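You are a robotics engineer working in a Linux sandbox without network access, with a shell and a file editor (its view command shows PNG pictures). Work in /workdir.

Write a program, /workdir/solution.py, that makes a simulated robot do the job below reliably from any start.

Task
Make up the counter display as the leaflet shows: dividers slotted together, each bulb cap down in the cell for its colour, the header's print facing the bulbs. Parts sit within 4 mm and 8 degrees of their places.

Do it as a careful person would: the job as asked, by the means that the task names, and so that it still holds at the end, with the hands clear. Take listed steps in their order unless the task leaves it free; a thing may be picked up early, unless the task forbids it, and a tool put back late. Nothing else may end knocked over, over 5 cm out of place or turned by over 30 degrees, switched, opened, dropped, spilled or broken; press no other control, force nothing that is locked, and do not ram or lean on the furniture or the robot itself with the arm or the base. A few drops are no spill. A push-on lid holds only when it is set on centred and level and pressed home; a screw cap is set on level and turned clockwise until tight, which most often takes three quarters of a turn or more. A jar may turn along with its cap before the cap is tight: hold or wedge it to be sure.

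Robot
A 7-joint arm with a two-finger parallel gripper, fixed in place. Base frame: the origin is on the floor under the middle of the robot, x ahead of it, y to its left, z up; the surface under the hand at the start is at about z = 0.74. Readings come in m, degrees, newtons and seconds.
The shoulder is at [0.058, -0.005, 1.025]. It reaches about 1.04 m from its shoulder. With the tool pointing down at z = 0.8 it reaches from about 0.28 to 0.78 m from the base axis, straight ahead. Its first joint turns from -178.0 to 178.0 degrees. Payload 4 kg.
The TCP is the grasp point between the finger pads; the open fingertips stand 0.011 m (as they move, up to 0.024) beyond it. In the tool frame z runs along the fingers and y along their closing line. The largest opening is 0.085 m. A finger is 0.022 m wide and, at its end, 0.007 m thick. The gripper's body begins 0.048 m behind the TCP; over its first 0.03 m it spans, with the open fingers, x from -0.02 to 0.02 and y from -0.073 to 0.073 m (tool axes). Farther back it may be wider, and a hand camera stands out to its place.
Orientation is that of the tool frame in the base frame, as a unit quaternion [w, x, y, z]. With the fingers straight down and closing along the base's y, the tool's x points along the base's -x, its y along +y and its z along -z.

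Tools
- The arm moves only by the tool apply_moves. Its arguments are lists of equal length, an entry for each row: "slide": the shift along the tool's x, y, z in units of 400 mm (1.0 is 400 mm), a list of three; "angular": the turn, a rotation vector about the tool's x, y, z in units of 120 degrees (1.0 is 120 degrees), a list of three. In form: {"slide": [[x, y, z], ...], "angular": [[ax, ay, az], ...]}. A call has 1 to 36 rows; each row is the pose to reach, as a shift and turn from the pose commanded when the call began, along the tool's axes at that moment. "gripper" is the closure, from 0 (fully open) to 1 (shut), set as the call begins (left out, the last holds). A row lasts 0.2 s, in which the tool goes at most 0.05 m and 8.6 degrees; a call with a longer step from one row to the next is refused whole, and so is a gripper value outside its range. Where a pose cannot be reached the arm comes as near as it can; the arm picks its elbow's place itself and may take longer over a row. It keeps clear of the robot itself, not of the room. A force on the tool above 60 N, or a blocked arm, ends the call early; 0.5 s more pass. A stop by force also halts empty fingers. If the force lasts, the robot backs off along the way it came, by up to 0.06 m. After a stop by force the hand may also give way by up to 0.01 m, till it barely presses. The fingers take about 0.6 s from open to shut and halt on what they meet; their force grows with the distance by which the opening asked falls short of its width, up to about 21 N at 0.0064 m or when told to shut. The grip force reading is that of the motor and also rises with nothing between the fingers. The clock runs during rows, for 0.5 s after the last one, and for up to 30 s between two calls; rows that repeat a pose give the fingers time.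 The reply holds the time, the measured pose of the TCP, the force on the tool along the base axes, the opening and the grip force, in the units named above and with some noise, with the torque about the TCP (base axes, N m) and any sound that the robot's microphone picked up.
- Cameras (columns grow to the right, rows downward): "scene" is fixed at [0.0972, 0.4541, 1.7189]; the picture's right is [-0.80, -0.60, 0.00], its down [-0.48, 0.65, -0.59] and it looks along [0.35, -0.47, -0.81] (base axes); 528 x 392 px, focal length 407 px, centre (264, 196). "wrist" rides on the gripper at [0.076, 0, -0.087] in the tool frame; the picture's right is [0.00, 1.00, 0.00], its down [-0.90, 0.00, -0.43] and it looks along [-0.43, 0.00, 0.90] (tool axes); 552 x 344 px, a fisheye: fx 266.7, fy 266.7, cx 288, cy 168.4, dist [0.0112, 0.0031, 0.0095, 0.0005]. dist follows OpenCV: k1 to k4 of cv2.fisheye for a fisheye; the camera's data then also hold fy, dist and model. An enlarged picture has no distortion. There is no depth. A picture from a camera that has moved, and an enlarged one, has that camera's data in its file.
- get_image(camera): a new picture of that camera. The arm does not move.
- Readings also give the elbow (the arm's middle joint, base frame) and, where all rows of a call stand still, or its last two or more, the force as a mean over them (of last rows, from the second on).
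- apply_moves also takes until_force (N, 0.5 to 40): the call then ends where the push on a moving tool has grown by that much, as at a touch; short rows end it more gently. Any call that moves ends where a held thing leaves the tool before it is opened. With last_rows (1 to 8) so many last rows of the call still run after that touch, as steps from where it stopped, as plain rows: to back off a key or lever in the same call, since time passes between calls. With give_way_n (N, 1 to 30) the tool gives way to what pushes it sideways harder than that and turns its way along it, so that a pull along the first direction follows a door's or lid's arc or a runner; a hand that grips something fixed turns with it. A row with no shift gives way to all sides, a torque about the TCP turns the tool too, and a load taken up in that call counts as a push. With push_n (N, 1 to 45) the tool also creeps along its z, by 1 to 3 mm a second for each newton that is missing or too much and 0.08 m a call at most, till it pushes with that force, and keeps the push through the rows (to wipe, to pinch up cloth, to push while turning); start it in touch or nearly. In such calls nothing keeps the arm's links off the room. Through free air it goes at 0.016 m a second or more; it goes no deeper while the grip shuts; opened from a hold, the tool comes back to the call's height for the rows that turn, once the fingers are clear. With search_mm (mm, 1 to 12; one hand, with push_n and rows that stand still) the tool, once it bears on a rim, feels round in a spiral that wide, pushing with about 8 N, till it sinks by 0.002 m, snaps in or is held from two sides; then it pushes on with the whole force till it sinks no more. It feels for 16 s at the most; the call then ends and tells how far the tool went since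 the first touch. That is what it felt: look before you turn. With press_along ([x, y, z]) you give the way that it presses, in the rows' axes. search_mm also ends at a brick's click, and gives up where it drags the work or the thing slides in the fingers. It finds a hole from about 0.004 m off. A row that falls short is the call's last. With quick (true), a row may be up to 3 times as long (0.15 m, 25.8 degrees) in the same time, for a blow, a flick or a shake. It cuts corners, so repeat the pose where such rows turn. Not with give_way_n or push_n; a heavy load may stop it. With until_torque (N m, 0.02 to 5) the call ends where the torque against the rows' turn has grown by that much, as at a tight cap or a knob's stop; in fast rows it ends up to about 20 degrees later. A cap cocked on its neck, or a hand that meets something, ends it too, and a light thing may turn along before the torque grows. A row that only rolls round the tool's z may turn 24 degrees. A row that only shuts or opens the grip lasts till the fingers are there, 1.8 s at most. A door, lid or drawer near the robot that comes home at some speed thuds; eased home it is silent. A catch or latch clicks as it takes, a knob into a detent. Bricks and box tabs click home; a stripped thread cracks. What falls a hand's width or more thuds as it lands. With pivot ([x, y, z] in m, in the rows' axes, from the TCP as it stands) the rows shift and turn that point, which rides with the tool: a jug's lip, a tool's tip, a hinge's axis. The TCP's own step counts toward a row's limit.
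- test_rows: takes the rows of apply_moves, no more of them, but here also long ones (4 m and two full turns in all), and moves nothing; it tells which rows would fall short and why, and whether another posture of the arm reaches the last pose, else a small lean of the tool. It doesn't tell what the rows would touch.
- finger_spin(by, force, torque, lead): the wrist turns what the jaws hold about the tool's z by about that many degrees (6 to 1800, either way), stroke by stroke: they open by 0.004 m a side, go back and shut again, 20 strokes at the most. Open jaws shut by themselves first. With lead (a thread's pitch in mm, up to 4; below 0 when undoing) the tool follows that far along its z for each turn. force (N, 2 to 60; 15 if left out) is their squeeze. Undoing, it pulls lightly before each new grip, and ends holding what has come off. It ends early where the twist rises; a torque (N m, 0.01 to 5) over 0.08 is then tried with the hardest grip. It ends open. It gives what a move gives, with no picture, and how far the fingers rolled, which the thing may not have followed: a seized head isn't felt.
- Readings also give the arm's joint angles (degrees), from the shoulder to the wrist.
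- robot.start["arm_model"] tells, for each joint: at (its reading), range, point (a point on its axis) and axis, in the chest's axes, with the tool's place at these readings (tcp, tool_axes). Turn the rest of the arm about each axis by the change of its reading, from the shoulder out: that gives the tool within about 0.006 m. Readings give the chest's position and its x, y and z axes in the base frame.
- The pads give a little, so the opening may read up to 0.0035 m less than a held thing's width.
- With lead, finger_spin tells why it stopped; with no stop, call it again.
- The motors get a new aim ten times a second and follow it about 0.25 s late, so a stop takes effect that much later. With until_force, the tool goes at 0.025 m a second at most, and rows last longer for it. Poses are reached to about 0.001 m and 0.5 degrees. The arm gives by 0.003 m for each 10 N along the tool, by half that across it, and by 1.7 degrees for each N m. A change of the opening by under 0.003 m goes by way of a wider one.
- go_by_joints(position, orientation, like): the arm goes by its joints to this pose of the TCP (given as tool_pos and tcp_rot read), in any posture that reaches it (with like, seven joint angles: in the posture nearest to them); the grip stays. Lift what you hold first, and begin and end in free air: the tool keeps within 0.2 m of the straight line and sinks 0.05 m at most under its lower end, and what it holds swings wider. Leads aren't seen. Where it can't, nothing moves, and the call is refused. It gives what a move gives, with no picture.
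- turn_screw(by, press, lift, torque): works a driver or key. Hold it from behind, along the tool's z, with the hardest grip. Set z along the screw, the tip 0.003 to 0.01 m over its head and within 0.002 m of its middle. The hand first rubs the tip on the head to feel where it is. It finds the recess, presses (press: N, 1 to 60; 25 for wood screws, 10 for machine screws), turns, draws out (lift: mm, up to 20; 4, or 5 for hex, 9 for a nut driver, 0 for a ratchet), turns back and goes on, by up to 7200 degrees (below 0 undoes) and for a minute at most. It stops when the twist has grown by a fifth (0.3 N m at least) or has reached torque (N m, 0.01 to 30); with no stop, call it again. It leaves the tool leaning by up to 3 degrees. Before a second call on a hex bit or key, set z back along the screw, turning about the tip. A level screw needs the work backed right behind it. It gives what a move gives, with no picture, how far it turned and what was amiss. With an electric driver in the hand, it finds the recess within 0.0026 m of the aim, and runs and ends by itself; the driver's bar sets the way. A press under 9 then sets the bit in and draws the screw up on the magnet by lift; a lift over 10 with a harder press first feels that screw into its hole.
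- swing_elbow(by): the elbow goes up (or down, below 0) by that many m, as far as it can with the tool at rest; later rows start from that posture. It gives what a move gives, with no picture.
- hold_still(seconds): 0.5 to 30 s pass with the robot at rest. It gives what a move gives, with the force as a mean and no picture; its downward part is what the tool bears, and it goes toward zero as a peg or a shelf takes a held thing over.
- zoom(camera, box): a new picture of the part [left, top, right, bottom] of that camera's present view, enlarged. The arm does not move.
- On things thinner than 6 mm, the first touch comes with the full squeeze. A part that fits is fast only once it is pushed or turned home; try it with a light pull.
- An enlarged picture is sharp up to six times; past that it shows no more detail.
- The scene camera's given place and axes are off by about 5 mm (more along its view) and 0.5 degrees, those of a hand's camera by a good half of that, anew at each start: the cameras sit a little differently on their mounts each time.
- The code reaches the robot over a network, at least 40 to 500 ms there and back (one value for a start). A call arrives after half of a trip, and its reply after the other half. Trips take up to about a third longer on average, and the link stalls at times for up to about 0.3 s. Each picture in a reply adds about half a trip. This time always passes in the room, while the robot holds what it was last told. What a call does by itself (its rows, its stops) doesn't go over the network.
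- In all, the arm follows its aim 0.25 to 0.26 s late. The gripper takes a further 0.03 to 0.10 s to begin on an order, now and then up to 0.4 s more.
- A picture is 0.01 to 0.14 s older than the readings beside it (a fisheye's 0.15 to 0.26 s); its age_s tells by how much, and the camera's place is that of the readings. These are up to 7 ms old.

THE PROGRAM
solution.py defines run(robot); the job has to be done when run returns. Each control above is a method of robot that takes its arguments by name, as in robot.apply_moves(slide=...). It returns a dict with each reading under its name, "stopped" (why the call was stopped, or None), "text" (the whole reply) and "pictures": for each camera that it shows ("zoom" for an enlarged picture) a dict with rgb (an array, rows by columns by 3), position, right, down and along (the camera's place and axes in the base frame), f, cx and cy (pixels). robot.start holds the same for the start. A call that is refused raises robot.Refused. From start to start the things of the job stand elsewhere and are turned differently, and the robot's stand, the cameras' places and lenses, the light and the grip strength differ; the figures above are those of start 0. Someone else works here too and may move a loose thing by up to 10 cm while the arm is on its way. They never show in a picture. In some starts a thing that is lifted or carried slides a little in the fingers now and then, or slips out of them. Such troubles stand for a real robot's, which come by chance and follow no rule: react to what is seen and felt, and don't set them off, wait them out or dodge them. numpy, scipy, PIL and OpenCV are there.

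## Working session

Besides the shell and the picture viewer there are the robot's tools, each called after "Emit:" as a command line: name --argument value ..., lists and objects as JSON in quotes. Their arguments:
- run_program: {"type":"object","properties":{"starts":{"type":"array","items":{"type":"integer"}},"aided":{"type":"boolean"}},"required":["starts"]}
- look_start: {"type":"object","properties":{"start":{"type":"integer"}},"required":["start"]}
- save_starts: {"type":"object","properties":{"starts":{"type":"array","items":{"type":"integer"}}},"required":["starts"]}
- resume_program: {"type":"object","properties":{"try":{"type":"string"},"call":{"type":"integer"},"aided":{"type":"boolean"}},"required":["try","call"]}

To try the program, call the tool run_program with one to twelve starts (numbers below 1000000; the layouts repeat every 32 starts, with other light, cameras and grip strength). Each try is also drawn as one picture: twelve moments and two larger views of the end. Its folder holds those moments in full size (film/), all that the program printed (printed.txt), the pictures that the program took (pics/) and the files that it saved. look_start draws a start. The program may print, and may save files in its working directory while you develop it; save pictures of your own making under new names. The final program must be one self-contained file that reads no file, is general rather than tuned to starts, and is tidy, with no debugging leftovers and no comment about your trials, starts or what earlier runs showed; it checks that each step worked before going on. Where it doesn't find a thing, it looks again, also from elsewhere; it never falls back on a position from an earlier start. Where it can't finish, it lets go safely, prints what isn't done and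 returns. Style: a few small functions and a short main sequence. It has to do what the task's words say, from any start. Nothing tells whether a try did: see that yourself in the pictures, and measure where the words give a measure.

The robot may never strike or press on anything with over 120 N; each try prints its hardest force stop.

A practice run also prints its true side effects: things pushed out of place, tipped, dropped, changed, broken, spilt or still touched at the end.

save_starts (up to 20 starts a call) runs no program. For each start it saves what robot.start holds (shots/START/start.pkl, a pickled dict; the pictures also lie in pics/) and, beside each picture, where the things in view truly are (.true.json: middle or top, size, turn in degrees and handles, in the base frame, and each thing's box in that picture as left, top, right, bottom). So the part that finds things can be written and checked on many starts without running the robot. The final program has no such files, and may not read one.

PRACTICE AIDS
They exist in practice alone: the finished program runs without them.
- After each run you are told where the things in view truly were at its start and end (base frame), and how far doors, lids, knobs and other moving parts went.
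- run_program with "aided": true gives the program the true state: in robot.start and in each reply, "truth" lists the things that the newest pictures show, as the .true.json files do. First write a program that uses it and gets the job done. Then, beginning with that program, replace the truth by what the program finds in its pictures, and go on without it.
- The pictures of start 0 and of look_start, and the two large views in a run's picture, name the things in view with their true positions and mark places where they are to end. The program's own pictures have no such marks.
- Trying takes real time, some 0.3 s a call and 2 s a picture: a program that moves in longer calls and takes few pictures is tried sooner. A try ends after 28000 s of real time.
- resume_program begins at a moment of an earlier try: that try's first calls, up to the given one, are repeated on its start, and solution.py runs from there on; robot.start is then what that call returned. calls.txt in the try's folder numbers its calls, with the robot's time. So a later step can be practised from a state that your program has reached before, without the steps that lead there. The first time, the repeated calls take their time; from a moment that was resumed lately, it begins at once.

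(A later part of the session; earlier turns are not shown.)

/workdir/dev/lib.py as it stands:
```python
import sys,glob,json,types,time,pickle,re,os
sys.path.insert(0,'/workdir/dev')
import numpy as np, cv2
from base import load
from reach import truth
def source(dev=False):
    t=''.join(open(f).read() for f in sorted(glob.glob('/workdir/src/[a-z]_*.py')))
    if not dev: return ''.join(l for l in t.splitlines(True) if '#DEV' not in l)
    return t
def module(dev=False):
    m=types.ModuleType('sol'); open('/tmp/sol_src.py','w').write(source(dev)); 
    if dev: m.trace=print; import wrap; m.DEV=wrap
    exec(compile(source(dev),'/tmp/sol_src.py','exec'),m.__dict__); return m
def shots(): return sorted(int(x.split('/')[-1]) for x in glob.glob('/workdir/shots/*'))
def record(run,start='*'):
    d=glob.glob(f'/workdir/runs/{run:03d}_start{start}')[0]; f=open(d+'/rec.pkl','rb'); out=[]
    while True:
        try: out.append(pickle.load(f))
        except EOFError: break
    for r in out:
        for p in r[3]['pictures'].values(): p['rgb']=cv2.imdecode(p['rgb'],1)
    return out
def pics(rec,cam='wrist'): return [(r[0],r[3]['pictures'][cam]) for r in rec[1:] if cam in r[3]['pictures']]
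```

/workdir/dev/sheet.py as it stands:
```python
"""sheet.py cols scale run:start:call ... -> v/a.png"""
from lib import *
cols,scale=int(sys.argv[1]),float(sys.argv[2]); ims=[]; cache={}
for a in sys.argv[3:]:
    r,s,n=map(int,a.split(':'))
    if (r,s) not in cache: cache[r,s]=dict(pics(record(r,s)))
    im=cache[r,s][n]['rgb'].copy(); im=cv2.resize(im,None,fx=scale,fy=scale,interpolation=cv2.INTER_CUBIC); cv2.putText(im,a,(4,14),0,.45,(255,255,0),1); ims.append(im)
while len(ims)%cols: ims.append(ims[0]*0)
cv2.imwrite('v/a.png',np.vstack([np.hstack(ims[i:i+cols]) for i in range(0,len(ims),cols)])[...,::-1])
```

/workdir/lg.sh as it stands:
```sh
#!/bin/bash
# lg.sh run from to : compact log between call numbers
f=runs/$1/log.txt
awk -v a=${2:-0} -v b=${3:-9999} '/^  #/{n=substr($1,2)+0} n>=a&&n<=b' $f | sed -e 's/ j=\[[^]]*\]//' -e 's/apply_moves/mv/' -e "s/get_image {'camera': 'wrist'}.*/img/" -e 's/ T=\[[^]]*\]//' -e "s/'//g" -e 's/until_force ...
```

Emit:
run_program --starts '[22,23,25,26,27,28,29,30,31]' --aided true

```text
start 22: the program ran to its end; ended at 695 s after 311 calls; force stops 0; side effects: none; picture: runs/027_start22/film.png
truly, at the start (base frame, m): display tray middle [0.43, -0.037, 0.769], turned 7.0 degrees; long divider middle [0.612, 0.304, 0.761], turned -79.0 degrees; long divider middle [0.654, 0.312, 0.761], turned -79.0 degrees; short divider middle [0.489, 0.28, 0.761], turned -79.0 degrees; short divider middle [0.53, 0.288, 0.761], turned -79.0 degrees; short divider middle [0.571, 0.296, 0.761], turned -79.0 degrees; header card middle [0.693, 0.32, 0.823], turned -79.0 degrees; yellow party bulb middle [0.314, -0.452, 0.776], turned 70.0 degrees; blue party bulb middle [0.64, 0.075, 0.776], turned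 147.0 degrees; green party bulb middle [0.549, -0.516, 0.776], turned 118.0 degrees; red party bulb middle [0.658, -0.255, 0.776], turned -159.0 degrees; blue party bulb middle [0.669, -0.099, 0.776], turned -108.0 degrees; green party bulb middle [0.475, -0.398, 0.78], turned -90.0 degrees; red party bulb middle [0.589, -0.388, 0.776], turned -9.0 degrees; yellow party bulb middle [0.314, -0.291, 0.776], turned 113.0 degrees; green party bulb middle [0.413, -0.398, 0.78], turned -90.0 degrees
truly, at the end (base frame, m): display tray middle [0.432, -0.04, 0.769], turned 4.0 degrees; long divider middle [0.43, -0.013, 0.775], turned -176.0 degrees; long divider middle [0.436, -0.075, 0.775], turned -176.0 degrees; short divider middle [0.494, -0.039, 0.775], turned -84.0 degrees; short divider middle [0.433, -0.043, 0.775], turned -85.0 degrees; short divider middle [0.371, -0.048, 0.775], turned -85.0 degrees; header card middle [0.425, 0.055, 0.819], turned 4.0 degrees; yellow party bulb middle [0.525, -0.036, 0.78], turned 120.0 degrees; blue party bulb middle [0.34, -0.05, 0.78], turned 148.0 degrees; green party bulb middle [0.47, -0.101, 0.781], turned 155.0 degrees; red party bulb middle [0.397, 0.016, 0.78], turned -128.0 degrees; blue party bulb middle [0.406, -0.108, 0.78], turned -120.0 degrees; green party bulb middle [0.401, -0.046, 0.78], turned -56.0 degrees; red party bulb middle [0.53, -0.098, 0.78], turned 10.0 degrees; yellow party bulb middle [0.459, 0.021, 0.78], turned 169.0 degrees; green party bulb middle [0.335, 0.011, 0.78], turned -71.0 degrees
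Not finished: the header does not stand in its slot. Not in place: 1 x header
calls 311 real s 631

start 23: the program ran to its end; ended at 786 s after 333 calls; force stops 0; side effects: none; picture: runs/027_start23/film.png
truly, at the start (base frame, m): display tray middle [0.419, 0.126, 0.769], turned 90.0 degrees; long divider middle [0.562, 0.423, 0.761], turned -98.0 degrees; long divider middle [0.604, 0.417, 0.761], turned -98.0 degrees; short divider middle [0.437, 0.44, 0.761], turned -98.0 degrees; short divider middle [0.479, 0.434, 0.761], turned -98.0 degrees; short divider middle [0.52, 0.429, 0.761], turned -98.0 degrees; header card middle [0.643, 0.412, 0.823], turned -98.0 degrees; yellow party bulb middle [0.621, -0.147, 0.776], turned 7.0 degrees; blue party bulb middle [0.306, -0.217, 0.776], turned -64.0 degrees; green party bulb middle [0.665, -0.065, 0.776], turned -108.0 degrees; red party bulb middle [0.574, 0.035, 0.776], turned -57.0 degrees; blue party bulb middle [0.44, -0.055, 0.776], turned 128.0 degrees; green party bulb middle [0.413, -0.4, 0.776], turned 166.0 degrees; red party bulb middle [0.546, -0.375, 0.776], turned 3.0 degrees; yellow party bulb middle [0.619, -0.223, 0.776], turned 66.0 degrees; green party bulb middle [0.413, -0.298, 0.78], turned -90.0 degrees
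truly, at the end (base frame, m): display tray middle [0.417, 0.126, 0.769], turned 90.0 degrees; long divider middle [0.39, 0.125, 0.775], turned -90.0 degrees; long divider middle [0.452, 0.126, 0.775], turned -90.0 degrees; short divider middle [0.421, 0.188, 0.775], turned -180.0 degrees; short divider middle [0.421, 0.126, 0.775], turned -179.0 degrees; short divider middle [0.42, 0.064, 0.775], turned -180.0 degrees; header card middle [0.321, 0.125, 0.819], turned 90.0 degrees; yellow party bulb middle [0.421, 0.22, 0.78], turned 52.0 degrees; blue party bulb middle [0.482, 0.095, 0.78], turned -19.0 degrees; green party bulb middle [0.358, 0.033, 0.78], turned -92.0 degrees; red party bulb middle [0.359, 0.096, 0.78], turned -43.0 degrees; blue party bulb middle [0.36, 0.22, 0.78], turned 173.0 degrees; green party bulb middle [0.483, 0.157, 0.78], turned -149.0 degrees; red party bulb middle [0.421, 0.158, 0.78], turned 63.0 degrees; yellow party bulb middle [0.482, 0.033, 0.78], turned 97.0 degrees; green party bulb middle [0.421, 0.095, 0.78], turned -45.0 degrees
calls 333 real s 628

start 25: the program ran to its end; ended at 828 s after 365 calls; force stops 0; side effects: none; picture: runs/027_start25/film.png
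truly, at the start (base frame, m): display tray middle [0.273, 0.333, 0.769], turned -54.0 degrees; long divider middle [0.108, 0.668, 0.761], turned -56.0 degrees; long divider middle [0.143, 0.692, 0.761], turned -56.0 degrees; short divider middle [0.004, 0.597, 0.761], turned -56.0 degrees; short divider middle [0.039, 0.621, 0.761], turned -56.0 degrees; short divider middle [0.074, 0.644, 0.761], turned -56.0 degrees; header card middle [0.176, 0.714, 0.823], turned -56.0 degrees; yellow party bulb middle [0.486, 0.374, 0.776], turned 72.0 degrees; blue party bulb middle [0.649, 0.382, 0.776], turned -99.0 degrees; green party bulb middle [0.661, 0.169, 0.78], turned -45.0 degrees; red party bulb middle [0.53, 0.301, 0.78], turned -45.0 degrees; blue party bulb middle [0.396, 0.476, 0.776], turned 0.0 degrees; green party bulb middle [0.724, 0.311, 0.776], turned -116.0 degrees; red party bulb middle [0.69, 0.073, 0.776], turned 32.0 degrees; yellow party bulb middle [0.539, 0.435, 0.776], turned -76.0 degrees; green party bulb middle [0.567, -0.036, 0.776], turned 132.0 degrees
truly, at the end (base frame, m): display tray middle [0.27, 0.337, 0.769], turned -54.0 degrees; long divider middle [0.291, 0.354, 0.775], turned -54.0 degrees; long divider middle [0.242, 0.317, 0.775], turned -54.0 degrees; short divider middle [0.304, 0.285, 0.775], turned -143.0 degrees; short divider middle [0.267, 0.335, 0.775], turned -143.0 degrees; short divider middle [0.23, 0.385, 0.775], turned -143.0 degrees; header card middle [0.348, 0.392, 0.819], turned -54.0 degrees; yellow party bulb middle [0.336, 0.347, 0.78], turned 81.0 degrees; blue party bulb middle [0.213, 0.41, 0.78], turned -63.0 degrees; green party bulb middle [0.249, 0.36, 0.78], turned -9.0 degrees; red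 party bulb middle [0.285, 0.31, 0.78], turned -23.0 degrees; blue party bulb middle [0.373, 0.296, 0.78], turned -9.0 degrees; green party bulb middle [0.236, 0.273, 0.78], turned -95.0 degrees; red party bulb middle [0.272, 0.223, 0.78], turned 68.0 degrees; yellow party bulb middle [0.322, 0.26, 0.78], turned -70.0 degrees; green party bulb middle [0.263, 0.447, 0.78], turned -129.0 degrees
calls 365 real s 664

start 26: the program ran to its end; ended at 746 s after 317 calls; force stops 0; side effects: none; picture: runs/027_start26/film.png
truly, at the start (base frame, m): display tray middle [0.387, 0.393, 0.769], turned 135.0 degrees; long divider middle [0.224, 0.657, 0.761], turned -19.0 degrees; long divider middle [0.238, 0.697, 0.761], turned -19.0 degrees; short divider middle [0.183, 0.538, 0.761], turned -19.0 degrees; short divider middle [0.196, 0.578, 0.761], turned -19.0 degrees; short divider middle [0.21, 0.618, 0.761], turned -19.0 degrees; header card middle [0.251, 0.734, 0.823], turned -19.0 degrees; yellow party bulb middle [0.661, 0.449, 0.776], turned -130.0 degrees; blue party bulb middle [0.469, 0.102, 0.776], turned 177.0 degrees; green party bulb middle [0.732, 0.169, 0.78], turned -45.0 degrees; red party bulb middle [0.791, 0.264, 0.776], turned 24.0 degrees; blue party bulb middle [0.393, 0.143, 0.776], turned -64.0 degrees; green party bulb middle [0.568, 0.042, 0.776], turned -16.0 degrees; red party bulb middle [0.526, 0.552, 0.776], turned -51.0 degrees; yellow party bulb middle [0.735, 0.332, 0.776], turned -147.0 degrees; green party bulb middle [0.644, 0.082, 0.78], turned -45.0 degrees
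truly, at the end (base frame, m): display tray middle [0.384, 0.393, 0.769], turned 135.0 degrees; long divider middle [0.365, 0.374, 0.775], turned -45.0 degrees; long divider middle [0.408, 0.418, 0.775], turned -45.0 degrees; short divider middle [0.342, 0.439, 0.775], turned 46.0 degrees; short divider middle [0.386, 0.396, 0.775], turned 46.0 degrees; short divider middle [0.431, 0.352, 0.775], turned -134.0 degrees; header card middle [0.317, 0.327, 0.819], turned 136.0 degrees; yellow party bulb middle [0.321, 0.373, 0.78], turned -129.0 degrees; blue party bulb middle [0.453, 0.33, 0.78], turned -153.0 degrees; green party bulb middle [0.408, 0.462, 0.78], turned -14.0 degrees; red party bulb middle [0.364, 0.505, 0.78], turned 24.0 degrees; blue party bulb middle [0.276, 0.417, 0.78], turned -19.0 degrees; green party bulb middle [0.409, 0.286, 0.78], turned 15.0 degrees; red party bulb middle [0.365, 0.329, 0.78], turned -50.0 degrees; yellow party bulb middle [0.32, 0.461, 0.78], turned -146.0 degrees; green party bulb middle [0.408, 0.373, 0.78], turned -14.0 degrees
Not finished: the header does not stand in its slot. Not in place: 1 x header
calls 317 real s 583

start 27: the program ran to its end; ended at 669 s after 327 calls; force stops 0; side effects: none; picture: runs/027_start27/film.png
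truly, at the start (base frame, m): display tray middle [0.263, 0.509, 0.769], turned 45.0 degrees; long divider middle [0.054, 0.736, 0.761], turned -58.0 degrees; long divider middle [0.09, 0.758, 0.761], turned -58.0 degrees; short divider middle [-0.053, 0.67, 0.761], turned -58.0 degrees; short divider middle [-0.017, 0.692, 0.761], turned -58.0 degrees; short divider middle [0.019, 0.714, 0.761], turned -58.0 degrees; header card middle [0.124, 0.778, 0.823], turned -58.0 degrees; yellow party bulb middle [0.631, 0.09, 0.776], turned 81.0 degrees; blue party bulb middle [0.493, 0.035, 0.776], turned -35.0 degrees; green party bulb middle [0.729, 0.224, 0.776], turned -161.0 degrees; red party bulb middle [0.375, 0.394, 0.776], turned -90.0 degrees; blue party bulb middle [0.546, 0.412, 0.776], turned -43.0 degrees; green party bulb middle [0.306, 0.334, 0.776], turned 32.0 degrees; red party bulb middle [0.416, 0.122, 0.776], turned -99.0 degrees; yellow party bulb middle [0.638, 0.373, 0.776], turned -5.0 degrees; green party bulb middle [0.503, 0.152, 0.78], turned -45.0 degrees
truly, at the end (base frame, m): display tray middle [0.263, 0.51, 0.769], turned 45.0 degrees; long divider middle [0.244, 0.53, 0.775], turned 45.0 degrees; long divider middle [0.288, 0.486, 0.775], turned -135.0 degrees; short divider middle [0.31, 0.551, 0.775], turned -45.0 degrees; short divider middle [0.266, 0.508, 0.775], turned -45.0 degrees; short divider middle [0.222, 0.464, 0.775], turned -45.0 degrees; header card middle [0.196, 0.578, 0.819], turned 45.0 degrees; yellow party bulb middle [0.244, 0.399, 0.78], turned 140.0 degrees; blue party bulb middle [0.288, 0.441, 0.78], turned 24.0 degrees; green party bulb middle [0.331, 0.485, 0.78], turned -116.0 degrees; red party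 bulb middle [0.2, 0.529, 0.78], turned -60.0 degrees; blue party bulb middle [0.2, 0.442, 0.78], turned 2.0 degrees; green party bulb middle [0.156, 0.486, 0.78], turned 47.0 degrees; red party bulb middle [0.377, 0.529, 0.78], turned -54.0 degrees; yellow party bulb middle [0.332, 0.574, 0.78], turned 40.0 degrees; green party bulb middle [0.244, 0.486, 0.78], turned 15.0 degrees
calls 327 real s 565

start 28: the program ran to its end; ended at 720 s after 299 calls; force stops 0; side effects: none; picture: runs/027_start28/film.png
truly, at the start (base frame, m): display tray middle [0.421, 0.457, 0.769], turned -131.0 degrees; long divider middle [0.222, 0.631, 0.761], turned -43.0 degrees; long divider middle [0.251, 0.662, 0.761], turned -43.0 degrees; short divider middle [0.137, 0.539, 0.761], turned -43.0 degrees; short divider middle [0.165, 0.57, 0.761], turned -43.0 degrees; short divider middle [0.194, 0.6, 0.761], turned -43.0 degrees; header card middle [0.278, 0.691, 0.823], turned -43.0 degrees; yellow party bulb middle [0.549, 0.355, 0.776], turned 103.0 degrees; blue party bulb middle [0.451, 0.136, 0.776], turned 92.0 degrees; green party bulb middle [0.717, 0.338, 0.776], turned 46.0 degrees; red party bulb middle [0.621, 0.404, 0.776], turned 130.0 degrees; blue party bulb middle [0.594, 0.007, 0.776], turned 174.0 degrees; green party bulb middle [0.688, 0.125, 0.78], turned -45.0 degrees; red party bulb middle [0.528, 0.064, 0.776], turned 19.0 degrees; yellow party bulb middle [0.866, 0.174, 0.776], turned 119.0 degrees; green party bulb middle [0.78, 0.275, 0.776], turned 97.0 degrees
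truly, at the end (base frame, m): display tray middle [0.419, 0.457, 0.769], turned -132.0 degrees; long divider middle [0.44, 0.439, 0.775], turned -132.0 degrees; long divider middle [0.394, 0.481, 0.775], turned -132.0 degrees; short divider middle [0.376, 0.414, 0.775], turned -43.0 degrees; short divider middle [0.417, 0.46, 0.775], turned -41.0 degrees; short divider middle [0.458, 0.506, 0.775], turned -41.0 degrees; header card middle [0.491, 0.393, 0.819], turned -132.0 degrees; yellow party bulb middle [0.443, 0.395, 0.78], turned 107.0 degrees; blue party bulb middle [0.402, 0.349, 0.78], turned 112.0 degrees; green party bulb middle [0.437, 0.483, 0.78], turned 63.0 degrees; red party bulb middle [0.484, 0.442, 0.78], turned 132.0 degrees; blue party bulb middle [0.479, 0.529, 0.78], turned -139.0 degrees; green party bulb middle [0.525, 0.488, 0.78], turned 3.0 degrees; red party bulb middle [0.309, 0.431, 0.78], turned 68.0 degrees; yellow party bulb middle [0.432, 0.57, 0.78], turned -165.0 degrees; green party bulb middle [0.348, 0.48, 0.781], turned 145.0 degrees
calls 299 real s 576

start 29: the program ran to its end; ended at 639 s after 319 calls; force stops 0; side effects: none; picture: runs/027_start29/film.png
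truly, at the start (base frame, m): display tray middle [0.374, 0.374, 0.769], turned -45.0 degrees; long divider middle [0.225, 0.633, 0.761], turned -59.0 degrees; long divider middle [0.261, 0.655, 0.761], turned -59.0 degrees; short divider middle [0.116, 0.569, 0.761], turned -59.0 degrees; short divider middle [0.152, 0.59, 0.761], turned -59.0 degrees; short divider middle [0.188, 0.612, 0.761], turned -59.0 degrees; header card middle [0.295, 0.675, 0.823], turned -59.0 degrees; yellow party bulb middle [0.623, 0.255, 0.78], turned -42.0 degrees; blue party bulb middle [0.563, 0.417, 0.776], turned -91.0 degrees; green party bulb middle [0.763, 0.039, 0.776], turned -41.0 degrees; red party bulb middle [0.329, 0.168, 0.776], turned -51.0 degrees; blue party bulb middle [0.766, 0.251, 0.776], turned -119.0 degrees; green party bulb middle [0.698, 0.389, 0.776], turned 105.0 degrees; red party bulb middle [0.457, 0.564, 0.776], turned -156.0 degrees; yellow party bulb middle [0.514, 0.038, 0.776], turned -147.0 degrees; green party bulb middle [0.578, -0.052, 0.776], turned -80.0 degrees
truly, at the end (base frame, m): display tray middle [0.375, 0.376, 0.769], turned -46.0 degrees; long divider middle [0.395, 0.395, 0.775], turned -46.0 degrees; long divider middle [0.351, 0.352, 0.775], turned -46.0 degrees; short divider middle [0.416, 0.329, 0.775], turned -136.0 degrees; short divider middle [0.373, 0.374, 0.775], turned -135.0 degrees; short divider middle [0.329, 0.418, 0.775], turned -136.0 degrees; header card middle [0.445, 0.443, 0.819], turned -46.0 degrees; yellow party bulb middle [0.437, 0.307, 0.78], turned -27.0 degrees; blue party bulb middle [0.482, 0.351, 0.78], turned -91.0 degrees; green party bulb middle [0.35, 0.308, 0.78], turned 4.0 degrees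; red party bulb middle [0.393, 0.352, 0.78], turned 87.0 degrees; blue party bulb middle [0.307, 0.353, 0.78], turned -90.0 degrees; green party bulb middle [0.352, 0.483, 0.78], turned 135.0 degrees; red party bulb middle [0.395, 0.44, 0.78], turned -156.0 degrees; yellow party bulb middle [0.263, 0.398, 0.78], turned -57.0 degrees; green party bulb middle [0.35, 0.396, 0.78], turned -20.0 degrees
calls 319 real s 538

start 30: the program ran to its end; ended at 835 s after 335 calls; force stops 0; side effects: none; picture: runs/027_start30/film.png
truly, at the start (base frame, m): display tray middle [0.349, 0.519, 0.769], turned -141.0 degrees; long divider middle [0.128, 0.718, 0.761], turned -37.0 degrees; long divider middle [0.153, 0.751, 0.761], turned -37.0 degrees; short divider middle [0.052, 0.618, 0.761], turned -37.0 degrees; short divider middle [0.077, 0.651, 0.761], turned -37.0 degrees; short divider middle [0.103, 0.684, 0.761], turned -37.0 degrees; header card middle [0.177, 0.783, 0.823], turned -37.0 degrees; yellow party bulb middle [0.538, 0.292, 0.78], turned -45.0 degrees; blue party bulb middle [0.242, 0.219, 0.776], turned -107.0 degrees; green party bulb middle [0.688, 0.455, 0.776], turned -29.0 degrees; red party bulb middle [0.494, 0.336, 0.78], turned -45.0 degrees; blue party bulb middle [0.466, 0.044, 0.776], turned -96.0 degrees; green party bulb middle [0.411, 0.102, 0.776], turned -127.0 degrees; red party bulb middle [0.681, 0.147, 0.776], turned 71.0 degrees; yellow party bulb middle [0.206, 0.38, 0.776], turned 136.0 degrees; green party bulb middle [0.62, 0.324, 0.776], turned 28.0 degrees
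truly, at the end (base frame, m): display tray middle [0.35, 0.518, 0.769], turned -140.0 degrees; long divider middle [0.368, 0.498, 0.775], turned 40.0 degrees; long divider middle [0.327, 0.544, 0.775], turned -140.0 degrees; short divider middle [0.3, 0.481, 0.775], turned -49.0 degrees; short divider middle [0.348, 0.521, 0.775], turned -48.0 degrees; short divider middle [0.395, 0.561, 0.775], turned -49.0 degrees; header card middle [0.411, 0.444, 0.819], turned -140.0 degrees; yellow party bulb middle [0.275, 0.461, 0.78], turned -6.0 degrees; blue party bulb middle [0.315, 0.413, 0.78], turned -95.0 degrees; green party bulb middle [0.283, 0.548, 0.78], turned 122.0 degrees; red party bulb middle [0.411, 0.496, 0.781], turned -52.0 degrees; blue party bulb middle [0.419, 0.581, 0.78], turned -38.0 degrees; green party bulb middle [0.459, 0.533, 0.78], turned -95.0 degrees; red party bulb middle [0.237, 0.509, 0.78], turned 126.0 degrees; yellow party bulb middle [0.363, 0.453, 0.78], turned 131.0 degrees; green party bulb middle [0.372, 0.541, 0.78], turned 67.0 degrees
calls 335 real s 670

start 31: the program ran to its end; ended at 680 s after 298 calls; force stops 0; side effects: none; picture: runs/027_start31/film.png
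truly, at the start (base frame, m): display tray middle [0.426, 0.014, 0.769], turned -90.0 degrees; long divider middle [0.447, 0.32, 0.761], turned -108.0 degrees; long divider middle [0.487, 0.308, 0.761], turned -108.0 degrees; short divider middle [0.327, 0.359, 0.761], turned -108.0 degrees; short divider middle [0.367, 0.346, 0.761], turned -108.0 degrees; short divider middle [0.407, 0.333, 0.761], turned -108.0 degrees; header card middle [0.524, 0.295, 0.823], turned -108.0 degrees; yellow party bulb middle [0.536, -0.406, 0.776], turned -116.0 degrees; blue party bulb middle [0.278, -0.103, 0.776], turned -167.0 degrees; green party bulb middle [0.287, -0.444, 0.776], turned 174.0 degrees; red party bulb middle [0.602, 0.034, 0.776], turned -68.0 degrees; blue party bulb middle [0.602, -0.117, 0.776], turned 16.0 degrees; green party bulb middle [0.565, -0.327, 0.776], turned 64.0 degrees; red party bulb middle [0.268, -0.253, 0.776], turned -33.0 degrees; yellow party bulb middle [0.425, -0.274, 0.78], turned -90.0 degrees; green party bulb middle [0.428, -0.491, 0.776], turned -129.0 degrees
truly, at the end (base frame, m): display tray middle [0.426, 0.024, 0.769], turned -89.0 degrees; long divider middle [0.454, 0.025, 0.775], turned -89.0 degrees; long divider middle [0.392, 0.024, 0.775], turned 91.0 degrees; short divider middle [0.424, -0.038, 0.775], turned -178.0 degrees; short divider middle [0.423, 0.024, 0.775], turned -179.0 degrees; short divider middle [0.422, 0.086, 0.775], turned -179.0 degrees; header card middle [0.522, 0.024, 0.819], turned -89.0 degrees; yellow party bulb middle [0.36, 0.115, 0.78], turned -55.0 degrees; blue party bulb middle [0.486, -0.069, 0.78], turned -135.0 degrees; green party bulb middle [0.423, 0.054, 0.78],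 turned -110.0 degrees; red party bulb middle [0.485, 0.055, 0.78], turned -70.0 degrees; blue party bulb middle [0.422, 0.117, 0.78], turned 76.0 degrees; green party bulb middle [0.484, 0.118, 0.78], turned 76.0 degrees; red party bulb middle [0.362, -0.07, 0.78], turned 13.0 degrees; yellow party bulb middle [0.485, -0.007, 0.78], turned -74.0 degrees; green party bulb middle [0.361, -0.008, 0.78], turned -68.0 degrees
calls 298 real s 574
```

```bash
cd /workdir && python dev/ev.py 27; for s in 22 23 25 26 27 28 29 30 31; do echo == $s; grep "card fit" runs/027_start$s/log.txt | tail -1; done; ./lg.sh 027_start22 300 311 170; ./lg.sh 027_start26 308 317 170
```

```text
027_start22 (18 puts): #59 short 14; #167 short 10; #182 short 10; #227 short 10; #257 short 11; #273 short 11
027_start23 (18 puts): #104 short 11; #145 slid bulb [ 0.5 -1.5 -2.7] tilt 0; #161 notray; #165 notray; #169 notray; #217 slid bulb [-0.1  0.  -5.6] tilt 1; #231 notray; #235 notray; #239 notray; #259 short 7
027_start25 (18 puts): #24 slid divider [1.2 0.2 4.5] tilt 4; #86 SLIP p=[0.083, 0.5765, 0.9691]; #86 card slipped; #92 strip 0.88 [0.018 0.608 0.757] top toward 34 slope 0.4; #100 slid divider [ -0.2   0.2 -10.9] tilt 112; #101 flipped; #110 strip 0.64 [0.269 0.301 0.791] top toward -64 slope 2.6; #117 slid divider [ -2.   -0.  -11.2] tilt 90; #122 strip 0.59 [0.287 0.293 0.791] top toward -54 slope 1.4; #154 slid bulb [-0.5  0.6 -6.6] tilt 0; #172 short 10; #232 short 10; #248 short 9; #337 notray
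027_start26 (18 puts): #152 short 10; #222 notray; #226 notray; #230 notray; #235 short 10; #250 short 11; #280 short 9
027_start27 (18 puts): #22 SLIP p=[0.1072, 0.677, 0.9702]; #22 card slipped; #52 slid divider [0.7 0.8 4.4] tilt 4; #135 short 10; #166 short 9; #262 short 10
027_start28 (18 puts): #103 slid bulb [ 0.8  1.5 -9.6] tilt 1; #162 slid bulb [ 1.4  1.4 -8.1] tilt 0; #234 short 10; #249 short 9; #262 slid bulb [ 1.9 -0.  -6.6] tilt 1
027_start29 (18 puts): #27 short 14; #108 short 14; #138 short 11; #154 short 10; #198 lying bulb at [0.381 0.108 0.762] cap toward 128; #282 short 11
027_start30 (19 puts): #111 short 11; #128 short 9; #141 slid bulb [ 0.5 -1.  -3.2] tilt 0; #185 slid bulb [-0.4 -0.5 -3.6] tilt 0; #219 short 10; #235 short 10; #250 short 10; #258 lying bulb at [0.599 0.396 0.762] cap toward 36; #266 short 8; #299 short 10
027_start31 (18 puts): #69 slid divider [ 1.4 -1.2  2.2] tilt 3; #71 short 6; #85 tray moved -0.0087  0.0004; #85 slid divider [-2.8 -0.9 -0. ] tilt 0; #100 slid bulb [ 0.7 -0.3 -3.9] tilt 0; #116 short 11; #146 short 10; #173 slid bulb [ 1.2  1.5 -3. ] tilt 1; #177 short 10
== 22
   card fit [ 0.0036 -2.196 ] 14 40
== 23
   card fit [ 0.0037 -0.1949] 23 38
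== 25
   card fit [ 0.     -0.0976] 40 38
== 26
   card fit [0.0028 0.0653] 20 40
== 27
   card fit [0.0044 0.0664] 40 42
== 28
   card fit [0.0034 0.0086] 42 42
== 29
   card fit [0.0043 0.0633] 35 40
== 30
   card fit [ 0.0039 -0.1989] 42 40
== 31
   card fit [ 0.0028 -0.1488] 27 40
  #300 mv {rows: 2} t=683.2 p=[0.4245, 0.057, 0.9321] F=[0.4, -1.2, 1.4] w=0.0022 g=29.6  
   header at [-0.4  3.7 27.9] [ 0.4 -1.2  1.4] [-0.13 -0.07 -0.1 ]
  #301 mv {rows: 2} t=684.3 p=[0.4245, 0.0567, 0.93] F=[0.5, -1.0, 0.0] w=0.0022 g=29.3  
   header at [-0.4  3.4 25.8] [ 0.5 -1.   0. ] [-0.12 -0.02 -0.14]
  #302 mv {rows: 2} t=685.4 p=[0.4251, 0.0571, 0.9286] F=[-0.7, -0.3, -0.1] w=0.0022 g=28.8  
   header at [ 0.3  3.7 24.4] [-0.7 -0.3 -0.1] [-0.17 -0.01 -0.11]
  #303 mv {rows: 2} t=686.5 p=[0.4249, 0.0572, 0.9268] F=[-0.3, -1.9, 1.0] w=0.0027 g=28.4  
   header at [ 0.1  3.8 22.6] [-0.3 -1.9  1. ] [-0.14 -0.07 -0.1 ]
  #304 mv {rows: 2} t=687.5 p=[0.4251, 0.0567, 0.9246] F=[0.1, -0.2, -0.6] w=0.0027 g=28.9  
   header at [ 0.2  3.3 20.4] [ 0.1 -0.2 -0.6] [-0.13 -0.06 -0.15]
  #305 mv {rows: 2} t=688.6 p=[0.4249, 0.0576, 0.9223] F=[0.6, -1.1, 0.8] w=0.0027 g=28.8  
   header at [ 0.1  4.2 18.1] [ 0.6 -1.1  0.8] [-0.19 -0.08 -0.11]
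  #306 mv {uf: 4.0, rows: 5} t=690.4 p=[0.4246, 0.0567, 0.9042] F=[-0.5, -1.2, -1.0] w=0.0027 g=29.5 stopped in row 5: force; the commanded pose now lies on the rows line
   short of seat -1.6923701409266023e-05
  #307 mv {gripper: 0.847, rows: 1} t=691.5 p=[0.4247, 0.057, 0.9043] F=[-0.4, 0.2, 0.2] w=0.0126 g=0.0  
  #308 mv {rows: 5} t=693.1 p=[0.4252, 0.056, 0.9552] F=[-0.7, -1.6, -0.2] w=0.0126 g=0.0  
  #309 img
   card fit [ 0.0036 -2.196 ] 14 40
  #310 mv {rows: 5} t=695.1 p=[0.4272, 0.058, 1.0475] F=[-0.5, -0.1, -0.8] w=0.0126 g=0.1  
  #311 img
  #308 mv {rows: 2} t=732.6 p=[0.3151, 0.3238, 0.9278] F=[0.2, -0.5, -0.8] w=0.0023 g=33.4  
   header at [ 0.5  3.5 23.5] [ 0.2 -0.5 -0.8] [-0.11 -0.05 -0.12]
  #309 mv {rows: 2} t=734.0 p=[0.3154, 0.3238, 0.927] F=[1.2, 0.3, -0.1] w=0.0023 g=32.8  
   header at [ 0.3  3.3 22.7] [ 1.2  0.3 -0.1] [-0.09 -0.02 -0.11]
  #310 mv {rows: 2} t=735.3 p=[0.3152, 0.324, 0.9247] F=[0.1, 0.6, -0.1] w=0.0023 g=33.3  
   header at [ 0.6  3.3 20.4] [ 0.1  0.6 -0.1] [-0.08  0.   -0.09]
  #311 mv {rows: 2} t=736.7 p=[0.3157, 0.3236, 0.9226] F=[0.2, 0.6, 0.1] w=0.0023 g=32.9  
   header at [-0.1  3.2 18.3] [0.2 0.6 0.1] [-0.06 -0.08 -0.21]
  #312 mv {uf: 4.0, rows: 5} t=738.8 p=[0.3168, 0.3246, 0.9051] F=[1.2, 0.6, 0.8] w=0.0023 g=33.3 stopped in row 5: force; the commanded pose now lies on the rows line, a
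   short of seat 0.000814043186230462
  #313 mv {gripper: 0.847, rows: 1} t=740.0 p=[0.3162, 0.3235, 0.9052] F=[0.3, 0.1, -0.2] w=0.0127 g=0.0  
  #314 mv {rows: 5} t=742.0 p=[0.3155, 0.3233, 0.9546] F=[-0.1, -1.5, -0.8] w=0.0127 g=0.0  
  #315 img
   card fit [0.0028 0.0653] 20 40
  #316 mv {rows: 5} t=744.6 p=[0.3136, 0.3265, 1.0468] F=[0.1, -0.3, 0.1] w=0.0127 g=0.1  
  #317 img
```

```bash
cd /workdir && python dev/sheet.py 2 1.2 27:22:309 27:22:311 27:26:315 27:26:317 27:23:161 27:26:222; ./lg.sh 027_start23 158 171 150 | grep -v mv;  ./lg.sh 027_start26 220 224 150 | grep -v mv
```

```text
  #161 img
   tray fit [-0.0004 -0.0004  0.1397] [(24, 24), (9, 9), (12, 17), (2, 24), (74, 74)]
   globe 0.7708333333333334
   held [0.     0.     0.0061] tray None
  #163 img
   tray fit [ 0.0001 -0.0067  3.0804] [(22, 22), (24, 24), (14, 18), (23, 23), (96, 96)]
  #165 img
   tray fit [0.0003 0.0004 0.0706] [(24, 24), (9, 9), (12, 15), (1, 24), (74, 74)]
   globe 0.7916666666666666
   held [0.    0.    0.006] tray None
  #167 img
   tray fit [ 0.0003 -0.0059  3.0024] [(21, 21), (24, 24), (16, 18), (23, 23), (96, 96)]
  #169 img
   tray fit [-0.0001  0.0002  0.086 ] [(24, 24), (9, 9), (11, 16), (4, 24), (75, 75)]
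   globe 0.7916666666666666
   held [-0.     -0.      0.0061] tray None
  #171 img
   tray fit [ 0.0001 -0.006   0.9861] [(22, 22), (24, 24), (14, 18), (23, 23), (96, 96)]
  #222 img
   tray fit [-0.0029  0.0006  0.1856] [(24, 24), (1, 1), (9, 9), (21, 24), (8, 30)]
   globe 0.5
   held [-0.     -0.      0.0003] tray None
  #224 img
   tray fit [ 0.002  -0.0058  1.1921] [(21, 21), (22, 22), (15, 15), (22, 22), (48, 48)]
```

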